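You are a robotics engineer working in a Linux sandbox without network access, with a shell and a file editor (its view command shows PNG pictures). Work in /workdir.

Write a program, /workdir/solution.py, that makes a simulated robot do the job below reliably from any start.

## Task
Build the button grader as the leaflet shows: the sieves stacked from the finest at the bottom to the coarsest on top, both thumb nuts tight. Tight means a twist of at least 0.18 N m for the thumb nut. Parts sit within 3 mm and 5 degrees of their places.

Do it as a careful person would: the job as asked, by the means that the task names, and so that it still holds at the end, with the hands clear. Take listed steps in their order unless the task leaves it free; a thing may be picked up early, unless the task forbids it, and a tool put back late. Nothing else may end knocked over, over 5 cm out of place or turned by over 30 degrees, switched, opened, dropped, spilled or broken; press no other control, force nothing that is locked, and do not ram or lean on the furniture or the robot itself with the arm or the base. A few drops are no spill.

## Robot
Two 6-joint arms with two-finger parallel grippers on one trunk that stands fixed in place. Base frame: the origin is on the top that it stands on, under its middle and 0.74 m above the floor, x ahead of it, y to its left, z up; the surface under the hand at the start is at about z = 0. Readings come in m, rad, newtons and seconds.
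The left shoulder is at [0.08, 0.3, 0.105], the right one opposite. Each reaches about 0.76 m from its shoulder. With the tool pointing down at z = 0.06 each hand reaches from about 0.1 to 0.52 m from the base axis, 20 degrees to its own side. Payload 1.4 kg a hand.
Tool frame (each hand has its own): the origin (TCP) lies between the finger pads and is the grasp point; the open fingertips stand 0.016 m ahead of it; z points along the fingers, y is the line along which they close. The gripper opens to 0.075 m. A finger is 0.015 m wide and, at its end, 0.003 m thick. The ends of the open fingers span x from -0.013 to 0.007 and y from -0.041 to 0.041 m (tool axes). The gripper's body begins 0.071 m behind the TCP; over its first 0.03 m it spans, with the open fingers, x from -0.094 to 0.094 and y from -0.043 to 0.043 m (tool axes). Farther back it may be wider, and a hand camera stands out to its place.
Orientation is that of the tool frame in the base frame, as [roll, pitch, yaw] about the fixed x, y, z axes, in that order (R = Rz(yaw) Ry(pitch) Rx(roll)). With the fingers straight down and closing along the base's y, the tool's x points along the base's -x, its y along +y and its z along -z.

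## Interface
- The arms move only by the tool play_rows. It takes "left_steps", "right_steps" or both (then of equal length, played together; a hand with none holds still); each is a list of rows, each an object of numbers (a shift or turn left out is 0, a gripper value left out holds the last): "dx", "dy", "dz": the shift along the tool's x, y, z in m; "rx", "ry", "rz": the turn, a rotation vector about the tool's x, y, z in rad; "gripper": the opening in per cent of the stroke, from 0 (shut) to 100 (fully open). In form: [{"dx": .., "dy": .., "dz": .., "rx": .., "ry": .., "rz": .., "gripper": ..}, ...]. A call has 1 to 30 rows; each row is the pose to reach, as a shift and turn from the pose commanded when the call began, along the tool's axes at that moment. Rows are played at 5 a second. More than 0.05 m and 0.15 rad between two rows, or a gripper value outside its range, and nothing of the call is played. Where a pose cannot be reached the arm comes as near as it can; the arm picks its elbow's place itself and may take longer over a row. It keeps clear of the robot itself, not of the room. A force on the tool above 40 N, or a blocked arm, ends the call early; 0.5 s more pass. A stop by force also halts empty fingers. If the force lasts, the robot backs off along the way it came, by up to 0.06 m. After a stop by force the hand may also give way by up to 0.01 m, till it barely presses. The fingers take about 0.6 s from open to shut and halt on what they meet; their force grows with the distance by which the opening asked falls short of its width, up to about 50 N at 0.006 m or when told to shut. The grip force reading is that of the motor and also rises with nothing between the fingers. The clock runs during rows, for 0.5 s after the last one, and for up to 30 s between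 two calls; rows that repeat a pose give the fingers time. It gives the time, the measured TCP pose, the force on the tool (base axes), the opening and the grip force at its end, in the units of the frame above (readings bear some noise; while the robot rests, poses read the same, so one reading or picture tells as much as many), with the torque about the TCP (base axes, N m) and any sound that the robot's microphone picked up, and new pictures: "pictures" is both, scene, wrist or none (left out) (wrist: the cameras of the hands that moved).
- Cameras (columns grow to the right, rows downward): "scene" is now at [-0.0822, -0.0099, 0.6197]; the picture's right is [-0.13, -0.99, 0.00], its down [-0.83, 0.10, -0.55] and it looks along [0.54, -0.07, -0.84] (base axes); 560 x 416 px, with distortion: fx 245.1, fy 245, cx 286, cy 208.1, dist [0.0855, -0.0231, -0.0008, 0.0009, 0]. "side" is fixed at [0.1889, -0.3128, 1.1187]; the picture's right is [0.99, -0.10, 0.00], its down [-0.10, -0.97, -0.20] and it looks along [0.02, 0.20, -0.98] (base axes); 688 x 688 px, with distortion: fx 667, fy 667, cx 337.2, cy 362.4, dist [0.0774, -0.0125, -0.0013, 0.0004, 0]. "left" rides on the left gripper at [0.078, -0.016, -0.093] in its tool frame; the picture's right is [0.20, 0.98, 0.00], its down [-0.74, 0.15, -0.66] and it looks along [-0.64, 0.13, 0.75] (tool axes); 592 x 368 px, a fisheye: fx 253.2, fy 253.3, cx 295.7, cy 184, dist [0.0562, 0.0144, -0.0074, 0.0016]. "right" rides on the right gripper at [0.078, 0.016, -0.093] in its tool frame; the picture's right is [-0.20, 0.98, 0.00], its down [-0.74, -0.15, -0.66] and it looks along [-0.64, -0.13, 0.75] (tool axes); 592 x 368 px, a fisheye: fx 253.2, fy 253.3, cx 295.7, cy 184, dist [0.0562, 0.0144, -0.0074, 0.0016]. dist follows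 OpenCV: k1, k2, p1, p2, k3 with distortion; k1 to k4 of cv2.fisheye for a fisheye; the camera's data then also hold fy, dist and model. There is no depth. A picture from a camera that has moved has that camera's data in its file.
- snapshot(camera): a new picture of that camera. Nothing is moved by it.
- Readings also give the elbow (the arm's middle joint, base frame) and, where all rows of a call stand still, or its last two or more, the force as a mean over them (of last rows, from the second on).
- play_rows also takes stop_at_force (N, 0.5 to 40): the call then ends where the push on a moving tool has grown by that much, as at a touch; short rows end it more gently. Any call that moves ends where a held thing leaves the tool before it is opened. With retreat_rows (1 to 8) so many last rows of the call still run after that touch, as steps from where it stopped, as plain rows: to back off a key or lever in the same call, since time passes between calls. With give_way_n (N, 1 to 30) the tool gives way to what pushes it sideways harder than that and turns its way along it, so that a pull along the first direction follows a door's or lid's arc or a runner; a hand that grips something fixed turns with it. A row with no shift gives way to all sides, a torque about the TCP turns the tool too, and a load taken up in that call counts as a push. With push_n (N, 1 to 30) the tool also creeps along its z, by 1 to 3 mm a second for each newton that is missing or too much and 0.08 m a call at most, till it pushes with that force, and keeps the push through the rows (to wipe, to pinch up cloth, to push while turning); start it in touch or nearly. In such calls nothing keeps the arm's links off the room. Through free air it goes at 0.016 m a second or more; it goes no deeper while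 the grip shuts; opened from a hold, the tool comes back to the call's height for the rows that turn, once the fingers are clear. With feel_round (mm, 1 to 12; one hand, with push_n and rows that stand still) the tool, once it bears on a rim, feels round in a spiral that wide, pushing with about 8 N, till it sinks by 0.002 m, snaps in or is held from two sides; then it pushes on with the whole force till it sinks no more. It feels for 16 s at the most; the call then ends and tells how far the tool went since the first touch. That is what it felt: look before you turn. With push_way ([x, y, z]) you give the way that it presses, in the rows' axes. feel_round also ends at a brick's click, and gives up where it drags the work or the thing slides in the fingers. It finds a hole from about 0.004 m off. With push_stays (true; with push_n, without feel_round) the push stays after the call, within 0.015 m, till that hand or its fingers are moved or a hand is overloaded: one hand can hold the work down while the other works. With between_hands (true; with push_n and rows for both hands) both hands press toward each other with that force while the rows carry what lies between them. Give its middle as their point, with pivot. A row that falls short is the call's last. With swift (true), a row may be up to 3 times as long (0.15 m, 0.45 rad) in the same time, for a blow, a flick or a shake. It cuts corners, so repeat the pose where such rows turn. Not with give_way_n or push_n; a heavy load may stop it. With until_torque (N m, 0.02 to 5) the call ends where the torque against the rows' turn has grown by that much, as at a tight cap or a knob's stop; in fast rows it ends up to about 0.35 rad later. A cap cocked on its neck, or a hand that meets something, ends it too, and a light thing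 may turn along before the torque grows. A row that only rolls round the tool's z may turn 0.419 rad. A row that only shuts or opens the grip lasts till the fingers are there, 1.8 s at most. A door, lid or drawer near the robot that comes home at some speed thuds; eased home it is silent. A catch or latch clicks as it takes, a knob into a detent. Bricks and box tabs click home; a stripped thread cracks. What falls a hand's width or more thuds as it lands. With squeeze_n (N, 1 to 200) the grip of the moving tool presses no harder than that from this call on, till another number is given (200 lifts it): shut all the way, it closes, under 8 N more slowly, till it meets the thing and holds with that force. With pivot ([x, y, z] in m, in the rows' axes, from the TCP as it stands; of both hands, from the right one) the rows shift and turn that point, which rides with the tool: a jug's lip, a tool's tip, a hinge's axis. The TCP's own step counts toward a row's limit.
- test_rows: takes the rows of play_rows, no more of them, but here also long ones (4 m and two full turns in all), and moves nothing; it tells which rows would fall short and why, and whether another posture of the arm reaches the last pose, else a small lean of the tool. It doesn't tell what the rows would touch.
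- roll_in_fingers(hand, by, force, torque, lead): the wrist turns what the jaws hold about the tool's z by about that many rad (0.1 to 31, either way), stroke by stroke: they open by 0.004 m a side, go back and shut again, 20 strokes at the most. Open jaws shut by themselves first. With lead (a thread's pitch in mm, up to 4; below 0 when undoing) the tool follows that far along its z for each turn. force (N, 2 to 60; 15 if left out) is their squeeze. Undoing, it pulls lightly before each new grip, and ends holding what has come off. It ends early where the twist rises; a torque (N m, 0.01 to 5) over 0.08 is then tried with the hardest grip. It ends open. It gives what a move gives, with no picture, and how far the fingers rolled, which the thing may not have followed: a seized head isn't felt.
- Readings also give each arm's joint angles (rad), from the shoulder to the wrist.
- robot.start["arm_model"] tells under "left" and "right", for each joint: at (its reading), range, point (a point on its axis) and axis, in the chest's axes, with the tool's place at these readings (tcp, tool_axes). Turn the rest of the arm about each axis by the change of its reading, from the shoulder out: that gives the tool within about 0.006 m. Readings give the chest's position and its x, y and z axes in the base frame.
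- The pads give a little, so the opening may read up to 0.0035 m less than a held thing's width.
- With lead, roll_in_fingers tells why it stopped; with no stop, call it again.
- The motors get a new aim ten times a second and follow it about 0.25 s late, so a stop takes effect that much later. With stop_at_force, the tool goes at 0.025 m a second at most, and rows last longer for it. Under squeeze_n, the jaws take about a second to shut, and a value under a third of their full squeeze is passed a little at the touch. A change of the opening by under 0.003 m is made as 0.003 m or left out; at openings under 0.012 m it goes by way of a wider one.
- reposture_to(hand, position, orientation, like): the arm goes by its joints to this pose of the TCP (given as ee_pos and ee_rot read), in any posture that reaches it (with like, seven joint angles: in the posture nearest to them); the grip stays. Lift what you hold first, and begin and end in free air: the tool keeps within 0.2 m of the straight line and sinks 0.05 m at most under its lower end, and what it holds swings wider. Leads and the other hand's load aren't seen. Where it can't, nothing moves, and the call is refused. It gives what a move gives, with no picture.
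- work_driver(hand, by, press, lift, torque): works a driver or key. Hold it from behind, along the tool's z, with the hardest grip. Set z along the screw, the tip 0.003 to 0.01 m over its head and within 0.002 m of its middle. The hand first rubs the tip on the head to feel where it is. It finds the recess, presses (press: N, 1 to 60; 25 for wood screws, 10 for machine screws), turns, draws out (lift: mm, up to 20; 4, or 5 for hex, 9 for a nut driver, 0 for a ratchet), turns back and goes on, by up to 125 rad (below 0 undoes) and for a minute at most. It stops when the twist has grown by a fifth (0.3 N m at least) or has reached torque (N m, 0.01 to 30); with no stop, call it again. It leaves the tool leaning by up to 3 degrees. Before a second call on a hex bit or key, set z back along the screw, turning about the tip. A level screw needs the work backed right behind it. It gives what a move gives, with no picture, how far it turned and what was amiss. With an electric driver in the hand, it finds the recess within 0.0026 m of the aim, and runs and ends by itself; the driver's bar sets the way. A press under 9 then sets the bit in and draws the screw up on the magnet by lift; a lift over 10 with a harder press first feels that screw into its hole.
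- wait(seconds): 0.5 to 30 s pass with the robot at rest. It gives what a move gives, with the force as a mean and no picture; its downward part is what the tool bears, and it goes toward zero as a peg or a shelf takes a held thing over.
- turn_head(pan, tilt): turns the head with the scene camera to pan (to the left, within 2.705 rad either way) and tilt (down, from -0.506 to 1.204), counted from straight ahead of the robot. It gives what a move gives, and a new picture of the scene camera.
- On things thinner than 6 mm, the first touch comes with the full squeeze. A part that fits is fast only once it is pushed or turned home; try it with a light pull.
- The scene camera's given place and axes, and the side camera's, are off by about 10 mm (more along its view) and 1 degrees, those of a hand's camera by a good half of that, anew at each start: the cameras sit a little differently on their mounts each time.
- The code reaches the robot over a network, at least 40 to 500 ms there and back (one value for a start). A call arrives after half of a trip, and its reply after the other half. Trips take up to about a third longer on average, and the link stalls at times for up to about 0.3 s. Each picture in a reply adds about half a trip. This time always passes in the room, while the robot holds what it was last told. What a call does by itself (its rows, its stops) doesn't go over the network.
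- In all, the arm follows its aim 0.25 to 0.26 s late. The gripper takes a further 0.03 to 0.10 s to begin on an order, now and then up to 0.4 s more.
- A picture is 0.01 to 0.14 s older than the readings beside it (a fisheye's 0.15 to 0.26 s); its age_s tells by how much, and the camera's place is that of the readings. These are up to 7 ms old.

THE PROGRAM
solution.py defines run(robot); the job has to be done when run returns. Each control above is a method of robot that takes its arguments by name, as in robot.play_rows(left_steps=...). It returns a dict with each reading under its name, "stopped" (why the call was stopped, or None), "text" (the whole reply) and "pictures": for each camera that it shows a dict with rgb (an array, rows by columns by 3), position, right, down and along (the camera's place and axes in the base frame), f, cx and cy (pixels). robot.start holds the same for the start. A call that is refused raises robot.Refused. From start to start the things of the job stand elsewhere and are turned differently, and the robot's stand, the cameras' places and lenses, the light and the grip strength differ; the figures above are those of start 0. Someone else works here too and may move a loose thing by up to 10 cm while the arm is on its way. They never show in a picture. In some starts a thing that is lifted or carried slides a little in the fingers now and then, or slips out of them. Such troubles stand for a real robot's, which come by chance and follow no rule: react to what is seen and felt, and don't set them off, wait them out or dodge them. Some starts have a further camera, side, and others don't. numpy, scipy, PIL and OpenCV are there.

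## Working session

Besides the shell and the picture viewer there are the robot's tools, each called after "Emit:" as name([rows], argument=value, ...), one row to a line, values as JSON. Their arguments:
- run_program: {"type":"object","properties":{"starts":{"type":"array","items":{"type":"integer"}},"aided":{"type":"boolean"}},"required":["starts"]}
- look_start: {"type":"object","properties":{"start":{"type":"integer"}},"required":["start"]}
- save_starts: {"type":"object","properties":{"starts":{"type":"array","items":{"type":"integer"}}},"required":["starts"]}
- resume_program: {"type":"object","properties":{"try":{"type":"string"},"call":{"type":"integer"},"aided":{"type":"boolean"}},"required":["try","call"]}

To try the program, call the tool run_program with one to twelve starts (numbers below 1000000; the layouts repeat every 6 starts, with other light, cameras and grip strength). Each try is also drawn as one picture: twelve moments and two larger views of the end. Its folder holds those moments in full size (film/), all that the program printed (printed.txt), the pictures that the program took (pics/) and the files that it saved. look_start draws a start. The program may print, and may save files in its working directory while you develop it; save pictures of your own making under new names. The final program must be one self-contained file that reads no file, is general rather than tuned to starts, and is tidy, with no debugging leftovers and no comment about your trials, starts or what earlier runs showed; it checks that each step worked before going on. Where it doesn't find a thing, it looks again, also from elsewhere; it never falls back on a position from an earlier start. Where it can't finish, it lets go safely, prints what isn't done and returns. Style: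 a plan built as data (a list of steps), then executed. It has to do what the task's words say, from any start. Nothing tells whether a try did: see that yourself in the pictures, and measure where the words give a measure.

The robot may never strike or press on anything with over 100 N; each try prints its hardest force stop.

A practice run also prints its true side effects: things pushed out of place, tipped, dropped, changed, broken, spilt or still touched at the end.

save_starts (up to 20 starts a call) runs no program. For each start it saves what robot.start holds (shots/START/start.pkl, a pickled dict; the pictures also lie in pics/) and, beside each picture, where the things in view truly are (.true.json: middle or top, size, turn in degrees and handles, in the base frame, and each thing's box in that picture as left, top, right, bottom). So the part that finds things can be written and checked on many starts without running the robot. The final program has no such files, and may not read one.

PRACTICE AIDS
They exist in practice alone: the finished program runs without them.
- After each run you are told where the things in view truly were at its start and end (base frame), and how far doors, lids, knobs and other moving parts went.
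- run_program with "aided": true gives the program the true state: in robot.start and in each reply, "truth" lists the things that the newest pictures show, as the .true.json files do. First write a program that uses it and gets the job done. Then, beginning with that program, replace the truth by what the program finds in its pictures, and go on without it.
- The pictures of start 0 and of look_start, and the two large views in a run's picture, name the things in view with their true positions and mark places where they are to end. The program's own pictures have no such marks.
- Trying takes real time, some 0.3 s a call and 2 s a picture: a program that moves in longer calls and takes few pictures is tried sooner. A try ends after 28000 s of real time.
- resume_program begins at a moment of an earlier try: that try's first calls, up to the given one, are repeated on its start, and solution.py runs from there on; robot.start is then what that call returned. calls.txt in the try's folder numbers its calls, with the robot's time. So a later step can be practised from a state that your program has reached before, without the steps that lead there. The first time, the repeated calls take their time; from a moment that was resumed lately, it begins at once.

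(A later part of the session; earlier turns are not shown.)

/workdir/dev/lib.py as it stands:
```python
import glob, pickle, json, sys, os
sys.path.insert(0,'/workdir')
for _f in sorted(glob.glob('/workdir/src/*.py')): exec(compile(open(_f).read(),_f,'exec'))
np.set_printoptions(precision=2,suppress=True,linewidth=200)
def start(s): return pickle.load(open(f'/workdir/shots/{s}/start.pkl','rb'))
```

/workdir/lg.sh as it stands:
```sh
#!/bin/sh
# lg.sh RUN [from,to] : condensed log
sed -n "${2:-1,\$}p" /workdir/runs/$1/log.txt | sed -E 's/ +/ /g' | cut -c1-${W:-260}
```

```bash
cd /workdir && cat src/c_shapes.py | sed -n 60,150p; for s in 30 26 32; do echo "=== $s"; W=200 ./lg.sh 030_start$s | awk '/STEP 11/{f=1} /STEP 12/{f=0} f' | grep -B2 -E "tried|chose|Trying" | grep -v "^--" | sed -e 's/look left right[^|]*|//' | awk '/hover/{h=$0; next} /tried/{print h; print p; print; next} /chose|Trying/{print; next} {p=$0}' | cut -c1-150 | head -60; done
```

```text
    def distance(self, points):
        r = norm((points - self.centre)[..., :2])
        side = np.maximum(r - self.radius, self.inner - r if self.inner else -1.0)
        up = np.maximum(points[..., 2] - self.top, self.bottom - points[..., 2])
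        return np.hypot(np.maximum(side, 0), np.maximum(up, 0)) + np.minimum(np.maximum(side, up), 0)


class Slab:
    """A level box about the part's axis; sizes in mm."""

    def __init__(self, tint, length, width, bottom, top):
        self.tint, self.crisp = COLOURS[tint], True
        self.top = top * MM
        self.centre = np.array([0, 0, (bottom + top) / 2]) * MM
        self.half = np.array([length, width, top - bottom]) * MM / 2
        rows = []
        for along, a, b in (np.roll(np.eye(3), k, 0) for k in range(3)):
            count = int(2 + self.half @ along / (2.5 * MM))
            spots = np.outer((2 * np.arange(count) + 1) / count - 1, along)
            for i, j in itertools.product((-1, 1), repeat=2):
                rows.append(np.stack([self.centre + (spots + i * a + j * b) * self.half, 0 * spots + i * a, 0 * spots + j * b,
                                      0 * spots + along * self.half * 2 / count], 1))
        self.creases = np.vstack(rows)
        self.face = self.centre + self.half * np.array(list(itertools.product(np.linspace(-0.9, 0.9, 12), (-0.6, 0, 0.6), (1,))))

    def flanks(self, eye):
        return np.zeros((0, 4, 3))

    def blocks(self, eye, points):
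        ray = points - eye + 1e-9
        a, b = (self.centre - self.half + HAIR - eye) / ray, (self.centre + self.half - HAIR - eye) / ray
        return np.maximum(np.minimum(a, b).max(1), 0) < np.minimum(np.maximum(a, b).min(1), 1)

    def distance(self, points):
        beyond = np.abs(points - self.centre) - self.half
        return norm(np.maximum(beyond, 0)) + np.minimum(beyond.max(-1), 0)


class Shape:
    """A part as solids above its underside; the first solid is the one that it is sought by.

    A top face that is seen at a slope flatter than sheen mirrors the room and has no colour of its own."""

    def __init__(self, *solids, period=0.0, sheen=0.0):
        self.solids = solids
        self.period, self.sheen = period, sheen
        self.corners = np.vstack([s.creases[::3, 0] for s in solids])
        self.height = self.corners[:, 2].max()
        self.radius = norm(self.corners[:, :2]).max()

    def blocks(self, eye, points):
        return np.any([s.blocks(eye, points) for s in self.solids], axis=0)

    def distance(self, points):
        return np.min([s.distance(points) for s in self.solids], axis=0)

    def outline(self, eye):
        """The edges that an eye sees: points, steps along, ways out of the lit side, colours, and kinds."""
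        found = []
        for solid in self.solids:
            rows = np.vstack([solid.creases, solid.flanks(eye)])
            facing = np.einsum("nkj,nj->nk", rows[:, 1:3], unit(eye - rows[:, 0]))
            border = (facing.prod(1) < 0) | (np.arange(len(rows)) >= len(solid.creases))
            lit = (rows[:, 1:3, 2] * facing > 0.1).any(1) & (rows[:, 1:3, 2].max(1) > 0)
            chosen = (border | lit & (facing.min(1) > 0.1)) & ((rows[:, 2, 2] <= 0) | (np.abs(facing[:, 1]) >= self.sheen))
            rows, border, lit = rows[chosen], border[chosen], lit[chosen]
            points, steps, normals = rows[:, 0], rows[:, 3], rows[:, 1] + rows[:, 2]
            out = unit(np.cross(steps, points - eye))
            out *= np.sign((out * (normals - np.outer(2.0 * ~border, UP))).sum(1, keepdims=True))
            past = eye + 4 * (points - eye + 0.005 * out * norm(points - eye)[:, None])
            alike = np.any([other.blocks(eye, past) for other in self.solids if other.tint is solid.tint], axis=0)
            kinds = np.where(border & ~alike, BORDER, CREASE)
            keep = ~self.blocks(eye, points) & ((kinds == BORDER) | lit & solid.crisp)
            found.append(np.c_[points, steps, out, np.tile(solid.tint, (len(points), 1)), kinds][keep])
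        return np.split(np.vstack(found), [3, 6, 9], axis=1)


POST_X, PLATE_TOP, SHOULDER, STUD_TOP, SPIGOT = 86.0, 8.0, 202.0, 237.0, 6.0
SIEVE_COLOURS = ("yellow", "green", "white", "blue", "orange", "red")

BASE = Shape(Slab("moss", 214.2, 127.6, 0, 8.3), Tube("moss", 54.6, 4, 13.5, inner=52.1, crisp=True),
             *(Tube("steel", 7.0, 0, SHOULDER, x=x) for x in (-POST_X, POST_X)),
             *(Tube("steel", 3.8, SHOULDER, STUD_TOP - 0.5, x=x) for x in (-POST_X, POST_X)), period=np.pi)
PAN = Shape(Tube("grey", 49.8, 0.5, 25.2, inner=47.1, crisp=True), Tube("grey", 47.1, 0.5, 3), Tube("grey", 10, 0.5, 3))
LID = Shape(Tube("grey", 49.8, 7, 9, crisp=True), Tube("grey", 45.7, 0, 7), Tube("glossy", 11.9, 9, 27.2))
BAR = Shape(Slab("wood", 207.6, 27.3, 0, 13.9), period=np.pi)
WASHER = Shape(Tube("black", 11.4, 0.2, 9.6, crisp=True))
NUT = Shape(Tube("brass", 15.75, 0.6, 16.9), sheen=0.33)
SIEVES = {tint: Shape(Tube(tint, 49.8, 5.9, 29.5, inner=46.8, crisp=True), Tube(tint, 45.8, 0, 6, inner=42.9)) for tint in SIEVE_COLOURS}


=== 30
[399 669s] chose 4.34 left 140.0 [-28.1 0.0 17.4 0.0 0.0 0.0]
[462 763s] hover [ 0.3 -0.0 -0.2 0.1 1.0 0.0]
[466 768s]  bar [ 0.5 1.4 -1.2] tilt 1.2/2 yaw -0.6; base [1.1 1.2 0.4] tilt 0.1/0 yaw 0.6;
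[466 768s] tried 6.0 3.0 [0.0, 2.1, -0.1, 0.1, 0.6, -0.0]
[484 789s] hover [ 0.2 0.7 -0.4 0.2 0.1 0.0]
[488 794s]  bar [ 1.3 1.0 -1.0] tilt 0.9/2 yaw -0.4; base [1.3 1.2 0.4] tilt 0.1/0 yaw 0.5;
[488 794s] tried 6.0 0.52 [-0.1, 1.8, 0.1, -0.1, 0.4, -0.0]
[517 829s] hover [ 0.3 -0.3 -0.2 0.2 0.3 -0.0]
[521 834s]  bar [ 1.1 0.6 -1.1] tilt 1.0/2 yaw 0.2; base [1.6 1.4 0.4] tilt 0.1/0 yaw 0.5;
[521 834s] tried 6.0 0.83 [-0.1, 1.8, -0.1, 0.0, 0.4, -0.0]
[541 857s] hover [ 0.1 0.0 -0.6 -0.1 0.3 -0.0]
[545 862s]  bar [ 1.1 0.7 -0.9] tilt 0.4/1 yaw -0.7; base [1.8 1.3 0.4] tilt 0.1/0 yaw 0.5;
[545 862s] tried 6.0 1.11 [-0.2, 1.9, 0.1, -0.1, 0.3, -0.1]
[550 868s] hover [ 0.4 -0.6 -1.3 0.1 0.0 -0.2]
[554 873s]  bar [ 1.8 0.8 -1.2] tilt 0.8/1 yaw -0.3; base [1.8 1.4 0.4] tilt 0.1/0 yaw 0.5;
[554 873s] tried 6.0 1.45 [-0.4, 2.0, -0.7, 1.0, 0.3, -0.8]
[574 896s] hover [ 0.3 0.2 -1.0 -0.4 -0.3 0.1]
[578 901s]  bar [ 2.1 0.8 -0.7] tilt 0.8/1 yaw -0.7; base [2.0 1.5 0.4] tilt 0.1/0 yaw 0.5;
[578 901s] tried 6.0 1.38 [-0.2, 1.8, 0.2, -0.2, 0.2, 0.0]
[597 922s] hover [ 0.4 0.5 -1.0 0.7 0.1 0.2]
[601 928s]  bar [ 1.9 0.9 -0.4] tilt 1.3/2 yaw 0.3; base [2.0 1.5 0.4] tilt 0.1/0 yaw 0.5;
[601 928s] tried 6.0 0.84 [-0.1, 1.8, -0.2, 0.3, 0.6, -0.0]
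[602 931s] Trying to put the bar over the studs: the bar does not go over its stud.
[608 951s] chose 4.42 left 140.0 [-28.1 0.0 17.4 0.0 0.0 0.0]
[645 1005s] hover [ 0.0 0.0 -1.5 0.9 -0.1 0.2]
[649 1010s]  bar [ 2.7 -0.5 -0.9] tilt 1.6/1 yaw -0.7; base [1.6 1.3 0.4] tilt 0.1/0 yaw 0.4;
[649 1010s] tried 6.0 1.96 [-0.1, 1.8, 0.0, -0.0, 0.1, 0.1]
[663 1027s] hover [-0.2 -0.8 -0.6 -0.2 -0.2 -0.1]
[667 1032s]  bar [ 3.2 -0.5 -1.2] tilt 0.7/1 yaw -0.6; base [1.6 1.2 0.4] tilt 0.1/0 yaw 0.4;
[667 1032s] tried 6.0 0.63 [0.0, 1.7, -0.1, 0.1, 0.2, 0.1]
[690 1058s] hover [-0.6 -0.2 0.4 -0.1 -0.4 0.1]
[694 1063s]  bar [ 2.5 -0.5 -1.4] tilt 0.4/1 yaw -0.8; base [1.5 1.2 0.4] tilt 0.1/0 yaw 0.3;
[694 1063s] tried 6.0 4.17 [0.0, 2.2, 0.1, -0.1, -0.1, 0.2]
[722 1097s] hover [ 0.5 -0.1 -0.8 0.6 -0.5 0.1]
[726 1102s]  bar [ 2.5 -1.2 -1.3] tilt 1.2/1 yaw -0.9; base [1.3 1.0 0.4] tilt 0.1/0 yaw 0.2;
[726 1102s] tried 6.0 3.67 [-0.0, 2.1, -0.1, -0.1, 0.1, 0.0]
[736 1114s] hover [ 0.2 -0.5 -0.8 0.5 -0.6 0.2]
[740 1119s]  bar [ 2.5 -1.0 -1.2] tilt 1.5/1 yaw -0.9; base [1.3 1.0 0.4] tilt 0.1/0 yaw 0.2;
[740 1119s] tried 6.0 2.29 [-0.0, 1.8, 0.2, -0.2, 0.1, 0.1]
[765 1152s] hover [ 0.5 -0.2 -0.6 -0.3 -0.6 0.2]
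[769 1157s]  bar [ 3.3 -1.4 -0.6] tilt 0.8/1 yaw -1.2; base [1.2 1.1 0.4] tilt 0.1/0 yaw 0.2;
[769 1157s] tried 6.0 1.51 [0.0, 1.8, -0.0, -0.1, 0.1, 0.2]
[786 1177s] hover [-0.6 -0.0 0.4 0.1 -0.4 -0.0]
[790 1182s]  bar [ 2.9 -1.1 -1.5] tilt 1.1/1 yaw -0.7; base [1.2 1.2 0.4] tilt 0.1/0 yaw 0.2;
[790 1182s] tried 6.0 0.7 [0.1, 1.6, 0.1, -0.1, -0.0, -0.1]
[791 1186s] Trying to put the bar over the studs: the bar does not go over its stud.
[797 1206s] chose 4.32 left 140.0 [-8.1 0.0 17.4 0.0 0.0 0.0]
[827 1253s] hover [-0.1 0.3 -0.3 0.1 0.1 0.3]
[831 1257s]  bar [ 1.9 0.6 -1.0] tilt 0.3/0 yaw 0.1; base [1.2 0.9 0.5] tilt 0.1/0 yaw 0.4;
[831 1257s] tried 6.0 2.98 [-0.0, 2.1, 0.2, -0.1, 0.1, 0.0]
[841 1268s] hover [-0.0 -0.1 -0.6 -0.1 0.0 0.1]
[845 1273s]  bar [ 1.9 0.5 -0.8] tilt 0.5/1 yaw 0.4; base [1.1 0.9 0.5] tilt 0.1/0 yaw 0.4;
[845 1273s] tried 6.0 1.56 [-0.0, 1.9, 0.0, -0.1, -0.0, -0.0]
[855 1284s] hover [-0.7 -0.4 -0.9 -0.2 -0.2 -0.0]
[859 1289s]  bar [ 1.4 1.0 -0.8] tilt 0.6/1 yaw -0.6; base [1.1 0.8 0.5] tilt 0.1/0 yaw 0.4;
[859 1289s] tried 6.0 1.99 [-0.1, 1.9, 0.1, -0.1, -0.1, -0.0]
[873 1305s] hover [ 0.3 -0.1 -1.5 -0.4 -0.0 0.1]
[877 1309s]  bar [ 1.6 1.2 -0.9] tilt 0.5/1 yaw 0.3; base [1.1 0.9 0.5] tilt 0.1/0 yaw 0.5;
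[877 1309s] tried 6.0 1.83 [0.0, 1.8, 0.1, -0.1, -0.0, 0.1]
[882 1314s] hover [ 0.7 0.3 0.6 -0.3 -0.2 -0.0]
=== 26
[524 779s] chose 4.24 left 140.0 [-28.1 0.0 17.4 0.0 0.0 0.0]
[556 832s] hover [-0.2 -0.6 -1.0 -0.4 -0.6 -0.3]
[560 836s]  bar [-6.2 -3.8 -0.1] tilt 1.1/1 yaw -1.4; base [-6.4 -3.6 0.6] tilt 0.1/0 yaw -1.7;
[560 836s] tried 6.0 1.38 [-0.2, 1.7, 0.1, -0.1, -0.4, -0.3]
[575 852s] hover [ 0.3 -0.7 0.8 -0.7 -0.7 -0.0]
[579 856s]  bar [-6.3 -4.1 0.3] tilt 1.1/1 yaw -1.6; base [-6.2 -3.7 0.6] tilt 0.1/0 yaw -1.7;
[579 856s] tried 6.0 0.76 [-0.2, 1.6, -0.1, -0.1, -0.3, -0.1]
[598 876s] hover [ 0.4 0.6 0.4 -1.3 -0.4 -0.1]
[602 880s]  bar [-6.1 -4.0 -0.3] tilt 1.4/1 yaw -1.6; base [-5.9 -3.7 0.6] tilt 0.1/0 yaw -1.7;
[602 880s] tried 6.0 0.89 [-0.2, 1.6, -0.0, -0.0, -0.2, -0.1]
[615 894s] hover [ 0.3 0.1 0.5 0.6 -0.2 0.0]
[619 898s]  bar [-5.5 -3.8 0.4] tilt 1.2/2 yaw -1.6; base [-5.8 -3.7 0.6] tilt 0.1/0 yaw -1.6;
[619 898s] tried 6.0 0.02 [-0.2, 1.7, -0.1, 0.0, -0.0, -0.1]
[628 906s] hover [-0.5 -0.2 -0.3 -0.7 -0.2 0.0]
[632 910s]  bar [-6.2 -3.9 -0.4] tilt 0.6/1 yaw -1.5; base [-5.8 -3.6 0.6] tilt 0.1/0 yaw -1.6;
[632 910s] tried 6.0 1.35 [-0.4, 1.7, -0.0, 0.0, -0.1, -0.1]
[679 958s] hover [ 0.4 -0.3 0.1 0.1 -0.1 -0.1]
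[683 962s]  bar [-5.3 -3.6 -0.2] tilt 0.6/1 yaw -1.6; base [-5.5 -3.6 0.6] tilt 0.1/0 yaw -1.6;
[683 962s] tried 6.0 1.18 [-0.3, 1.8, 0.1, -0.3, -0.2, -0.0]
[715 994s] hover [-0.2 -0.1 -0.6 -0.3 0.1 -0.3]
[719 998s]  bar [-5.6 -3.5 -0.3] tilt 0.5/1 yaw -1.3; base [-5.5 -3.5 0.6] tilt 0.1/0 yaw -1.6;
[719 998s] tried 6.0 0.12 [-0.2, 1.6, -0.2, 0.2, -0.2, -0.3]
[720 1001s] Trying to put the bar over the studs: the bar does not go over its stud.
[726 1019s] chose 4.36 left 135.0 [-28.8 0.0 16.6 0.0 0.0 0.0]
[758 1063s] hover [-0.2 0.0 -0.4 -0.5 0.4 -0.1]
[762 1067s]  bar [-5.4 -3.7 -0.5] tilt 0.1/0 yaw -1.5; base [-5.5 -3.2 0.6] tilt 0.1/0 yaw -1.6;
[762 1067s] tried 6.0 0.18 [-0.2, 1.8, -0.2, 0.1, -0.1, -0.1]
[776 1081s] hover [ 0.3 0.1 -1.1 -0.2 0.0 -0.1]
[780 1086s]  bar [-5.4 -4.0 -0.2] tilt 0.6/1 yaw -1.5; base [-5.0 -3.2 0.6] tilt 0.1/0 yaw -1.5;
[780 1086s] tried 6.0 0.22 [-0.1, 1.8, -0.2, 0.1, -0.1, -0.1]
[790 1096s] hover [ 0.5 0.0 -0.8 -0.6 0.2 0.1]
[794 1100s]  bar [-4.6 -4.5 -0.5] tilt 0.4/1 yaw -1.6; base [-4.8 -3.2 0.6] tilt 0.1/0 yaw -1.5;
[794 1100s] tried 6.0 -1.19 [-0.0, 1.4, -0.1, 0.2, 0.1, -0.0]
[790 1096s] hover [ 0.5 0.0 -0.8 -0.6 0.2 0.1]
[798 1104s]  bar [-5.2 -4.5 -0.3] tilt 1.3/2 yaw -1.7; base [-4.7 -3.3 0.6] tilt 0.1/0 yaw -1.5;
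[798 1104s] tried 11.0 -6.11 [-0.3, 1.9, -0.1, 0.1, 0.1, -0.2]
=== 32
[457 784s] chose 4.25 left 140.0 [-28.1 0.0 17.4 0.0 0.0 0.0]
[503 859s] hover [-0.2 -0.5 -0.8 -0.4 0.4 -0.1]
[507 864s]  bar [-4.6 -2.9 -0.3] tilt 0.3/1 yaw -1.1; base [-4.8 -1.7 0.6] tilt 0.2/0 yaw -1.1;
[507 864s] tried 6.0 -0.23 [0.0, 1.8, -0.1, -0.0, -0.1, 0.0]
[531 893s] hover [-0.5 0.4 -0.5 -0.2 0.3 -0.1]
[535 898s]  bar [-3.7 -2.7 -0.2] tilt 0.8/0 yaw -1.0; base [-4.7 -1.6 0.6] tilt 0.2/0 yaw -1.0;
[535 898s] tried 6.0 -1.91 [0.1, 1.5, -0.2, 0.3, 0.0, -0.0]
[531 893s] hover [-0.5 0.4 -0.5 -0.2 0.3 -0.1]
[539 903s]  bar [-3.7 -2.5 -0.3] tilt 0.7/0 yaw -1.0; base [-4.7 -1.5 0.6] tilt 0.2/0 yaw -0.9;
[539 903s] tried 11.0 -2.08 [-0.0, 2.7, -0.1, 0.2, 0.0, -0.0]
[548 914s] hover [-0.5 -0.1 -0.5 -0.4 0.0 -0.1]
[552 919s]  bar [-4.4 -2.3 0.1] tilt 0.6/1 yaw -0.8; base [-4.8 -1.3 0.6] tilt 0.2/0 yaw -0.9;
[552 919s] tried 6.0 -0.4 [-0.1, 1.6, 0.0, 0.1, -0.0, -0.0]
[557 925s] hover [ 0.1 -0.6 -1.8 -0.4 0.3 0.0]
[561 930s]  bar [-4.8 -1.6 -0.3] tilt 0.6/0 yaw -0.9; base [-4.8 -1.2 0.6] tilt 0.2/0 yaw -0.9;
[561 930s] tried 6.0 -1.09 [0.2, 1.8, -0.9, 1.4, -1.1, 0.6]
[557 925s] hover [ 0.1 -0.6 -1.8 -0.4 0.3 0.0]
[565 935s]  bar [-4.8 -1.8 -0.0] tilt 0.7/0 yaw -0.9; base [-4.8 -1.4 0.6] tilt 0.2/0 yaw -0.9;
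[565 935s] tried 11.0 -0.78 [0.2, 3.0, -0.6, 1.1, -1.1, 0.5]
[575 947s] hover [-0.3 -0.7 -0.6 -0.2 -0.1 0.0]
[579 952s]  bar [-3.9 -1.5 -0.6] tilt 0.9/1 yaw -0.8; base [-4.7 -1.5 0.6] tilt 0.2/0 yaw -0.9;
[579 952s] tried 6.0 0.19 [-0.1, 1.6, -0.2, 0.2, -0.1, 0.1]
[589 964s] hover [ 0.6 0.0 -0.8 -0.0 0.4 0.0]
[593 969s]  bar [-4.1 -1.9 -0.1] tilt 0.6/0 yaw -0.9; base [-4.6 -1.5 0.6] tilt 0.2/0 yaw -0.9;
[593 969s] tried 6.0 -0.04 [0.0, 1.8, -0.4, 0.2, 0.0, 0.0]
[603 981s] hover [-0.3 -0.7 0.0 -0.0 0.4 -0.1]
[607 986s]  bar [-4.2 -1.6 -0.5] tilt 0.5/0 yaw -0.8; base [-4.7 -1.4 0.6] tilt 0.2/0 yaw -0.9;
[607 986s] tried 6.0 0.34 [-0.0, 1.8, -0.2, 0.2, -0.0, -0.0]
[608 990s] Trying to put the bar over the studs: the bar does not go over its stud.
[615 1012s] chose 4.31 left 140.0 [-8.1 0.0 17.4 0.0 0.0 0.0]
[652 1067s] hover [ 0.1 -0.4 0.6 -0.4 -0.1 -0.0]
[656 1072s]  bar [-5.0 -1.7 -0.0] tilt 0.7/1 yaw -1.6; base [-5.2 -1.6 0.6] tilt 0.2/0 yaw -0.5;
[656 1072s] tried 6.0 -0.32 [-0.1, 1.5, -0.0, -0.0, -0.1, 0.0]
[661 1078s] hover [ 0.4 -0.7 -1.5 -0.3 0.0 0.0]
[665 1084s]  bar [-4.4 -2.0 -0.4] tilt 0.9/1 yaw -1.7; base [-5.2 -1.5 0.6] tilt 0.2/0 yaw -0.5;
[665 1084s] tried 6.0 1.26 [-0.5, 1.7, -1.2, 1.1, -1.0, 0.1]
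[675 1096s] hover [ 0.1 0.2 1.0 -0.3 0.1 -0.0]
[679 1100s]  bar [-5.0 -1.9 -0.4] tilt 0.6/1 yaw -1.6; base [-5.2 -1.4 0.6] tilt 0.2/0 yaw -0.5;
[679 1100s] tried 6.0 -1.02 [-0.1, 1.3, 0.2, -0.2, 0.0, 0.1]
[675 1096s] hover [ 0.1 0.2 1.0 -0.3 0.1 -0.0]
[683 1106s]  bar [-5.4 -1.7 -0.2] tilt 2.5/3 yaw -0.9; base [-5.3 -1.3 0.6] tilt 0.2/0 yaw -0.5;
[683 1106s] tried 11.0 -8.59 [-0.1, 1.5, 0.0, -0.8, 0.2, 0.3]
```

```bash
cd /workdir; cat dev/rl.py dev/sh.py; ls -la runs/030_start30 | head -8; W=200 ./lg.sh 030_start30 | awk -F'[][ ]' '$2>=399 && $2<=470' | cut -c1-170
```

```text
from vis import *
import io, time
_h=open('/workdir/dev/harness.py').read()
import lib
_ns=vars(lib); _ns['CONFIG']={}
exec(compile(_h[:_h.index('def log(')],'harness','exec'),_ns)
thaw,freeze=_ns['thaw'],_ns['freeze']
def ck(run,call): return thaw(pickle.load(open(f'/workdir/runs/{run}/ck_{call}.pkl','rb'))[1])
def looks(run):
    out={}
    with open(f'/workdir/runs/{run}/looks.pkl','rb') as f:
        while True:
            try: d=pickle.load(f)
            except EOFError: break
            out[d['call']]=d
    return out
def trail(run): return pickle.load(open(f'/workdir/runs/{run}/trail.pkl','rb'))
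def pic_of(run,d):
    if 'png' in d: return dict(d['pic'],rgb=cv2.imdecode(d['png'],1)[...,::-1].copy())
    fs=[f for f in sorted(glob.glob(f'/workdir/runs/{run}/pics/*.png')) if '/000_' not in f and '026_scene' not in f]
    return dict(d['pic'],rgb=cv2.imread(fs[sorted(looks(run)).index(d['call'])])[...,::-1].copy())
    fs=glob.glob(f"/workdir/runs/{run}/pics/{d['call']:03d}_{d['cam']}.png")
    return dict(d['pic'],rgb=cv2.imread(fs[0])[...,::-1].copy())
def replay(run,call,zoom=2,gamma=0.8,observe=True,L=None):
    d=(L or looks(run))[call]; w=thaw(d['state']); p=pic_of(run,d); v=w.scene.view(d['cam'],p)
    sc=w.scene.observe(v,w.scene.known()) if observe else {}
    return w,v,p,sc,overlay(w.scene,v,p['rgb'],zoom,gamma=gamma)
from rl import *
run=sys.argv[1]; L=looks(run); ims=[]
z=float(os.environ.get('Z',1.6))
for c in map(int,sys.argv[2:]):
    w,v,p,sc,im=replay(run,c,zoom=z,L=L); cv2.putText(im,str(c),(10,30),0,1,(0,255,255),2); ims.append(im)
    held=[a.held for a in w.arms.values() if a.held]
    print(c,{t.name:round(s,2) for t,s in sc.items()})
    for t in L[c]['truth']:
        if any(norm(np.array(t['centre'])-h.pose[:3,3])<0.03 for h in held): print('   ',t['name'],t['centre'],t['tilt'],t['foot_top_z'],'est',held[0].pose[:3,3]*1000)
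mont(ims,int(os.environ.get('C',2)),1.0,'/workdir/view/m.png')
total 214964
drwxr-xr-x  4 agent agent      4096 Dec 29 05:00 .
drwxr-xr-x 67 agent agent      4096 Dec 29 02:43 ..
-rw-r--r--  1 agent agent     35726 Jan  1  1970 calls.txt
-rw-r--r--  1 agent agent    137913 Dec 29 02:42 ck_0.pkl
-rw-r--r--  1 agent agent    139503 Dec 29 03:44 ck_1098.pkl
-rw-r--r--  1 agent agent    139666 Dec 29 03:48 ck_1162.pkl
-rw-r--r--  1 agent agent    139830 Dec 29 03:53 ck_1209.pkl
[399 669s] STEP 11 put the bar over the studs t=669 pics=99 cpu=92 real=1538
[399 669s] chose 4.34 left 140.0 [-28.1 0.0 17.4 0.0 0.0 0.0]
[403 681s] look left base:0.74 yellow:0.50 bar:0.95 | base [0.1 0.0 0.4] tilt 0.1/0 yaw 0.9; bar [ 0.9 1.0 -0.2] tilt 0.0/0 yaw 0.7;
[406 684s] look left base:0.53 bar:0.94 right washer:0.04 | base [ 0.1 -0.2 0.4] tilt 0.1/0 yaw 0.7; bar [ 1.0 2.2 -0.2] tilt 0.0/0 yaw 0.8;
[409 689s] look left bar:0.96 pan:0.58 right washer:0.05 | base [ 0.1 -0.2 0.4] tilt 0.1/0 yaw 0.7; bar [ 0.6 2.5 -0.2] tilt 0.1/0 yaw 0.8;
[413 696s] look left base:0.76 yellow:0.57 green:0.38 bar:0.80 | bar [0.8 1.3 0.3] tilt 2.0/2 yaw 0.7; base [ 0.1 -0.1 0.4] tilt 0.1/0 yaw 0.7;
[416 702s] look left base:0.80 orange:0.53 red:0.54 bar:0.80 | bar [ 1.1 -1.2 -0.4] tilt 0.8/1 yaw 0.6; base [0.4 0.4 0.4] tilt 0.1/0 yaw 0.6;
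[419 710s] look right base:0.95 orange:0.55 | bar [ 1.0 -0.9 -1.0] tilt 0.7/1 yaw 0.6; base [0.6 0.5 0.4] tilt 0.1/0 yaw 0.6;
[423 714s] look left right base:0.99 orange:0.52 bar:0.89 | bar [ 1.3 -3.3 -0.9] tilt 0.6/1 yaw -0.0; base [0.5 0.9 0.4] tilt 0.1/0 yaw 0.6;
[423 714s] hover [-0.6 4.7 0.0 0.2 0.5 0.6]
[427 719s] look left right base:0.96 orange:0.52 bar:0.96 | bar [ 0.2 0.4 -1.0] tilt 0.6/1 yaw 0.1; base [0.7 1.0 0.4] tilt 0.1/0 yaw 0.6;
[427 719s] hover [ 2.5 -2.0 0.1 0.2 0.5 0.5]
[432 725s] look left right base:0.97 orange:0.47 bar:1.00 | bar [ 0.2 0.8 -0.6] tilt 1.2/1 yaw -0.3; base [0.7 1.0 0.4] tilt 0.1/0 yaw 0.6;
[432 725s] hover [ 0.4 0.2 -1.3 0.2 1.1 -0.1]
[437 732s] look left right base:0.95 orange:0.56 bar:0.97 | bar [ 0.4 0.8 -1.5] tilt 1.2/1 yaw -0.8; base [0.9 1.1 0.4] tilt 0.1/0 yaw 0.6;
[437 732s] hover [ 1.2 0.3 -1.4 -0.1 1.2 0.4]
[442 738s] look left right base:0.95 orange:0.53 bar:1.00 | bar [-0.1 0.6 -0.5] tilt 1.1/2 yaw -0.5; base [0.9 1.2 0.4] tilt 0.1/0 yaw 0.6;
[442 738s] hover [ 1.0 0.3 -0.4 0.1 1.1 0.1]
[447 744s] look left right base:0.94 orange:0.52 bar:1.00 | bar [ 0.2 0.6 -1.3] tilt 1.2/2 yaw -0.6; base [1.0 1.3 0.4] tilt 0.1/0 yaw 0.6;
[447 744s] hover [ 0.8 0.5 -0.6 0.1 1.1 0.2]
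[452 751s] look left right base:0.94 bar:0.98 orange:0.47 | bar [ 0.9 0.9 -1.3] tilt 1.1/1 yaw -0.4; base [1.1 1.2 0.4] tilt 0.1/0 yaw 0.6;
[452 751s] hover [ 0.1 0.0 -0.6 -0.1 1.1 -0.0]
[457 756s] look left right base:0.95 orange:0.52 bar:1.00 | bar [ 0.4 1.3 -1.0] tilt 1.1/2 yaw -0.6; base [1.2 1.3 0.4] tilt 0.1/0 yaw 0.6;
[457 756s] hover [1.0 0.4 0.1 0.2 1.0 0.2]
[462 763s] look left right base:0.95 orange:0.50 bar:1.00 | bar [ 1.0 0.8 -0.7] tilt 1.1/1 yaw -0.5; base [1.1 1.2 0.4] tilt 0.1/0 yaw 0.6;
[462 763s] hover [ 0.3 -0.0 -0.2 0.1 1.0 0.0]
[466 768s] look left right base:0.94 orange:0.53 bar:0.99 | bar [ 0.5 1.4 -1.2] tilt 1.2/2 yaw -0.6; base [1.1 1.2 0.4] tilt 0.1/0 yaw 0.6;
[466 768s] tried 6.0 3.0 [0.0, 2.1, -0.1, 0.1, 0.6, -0.0]
```

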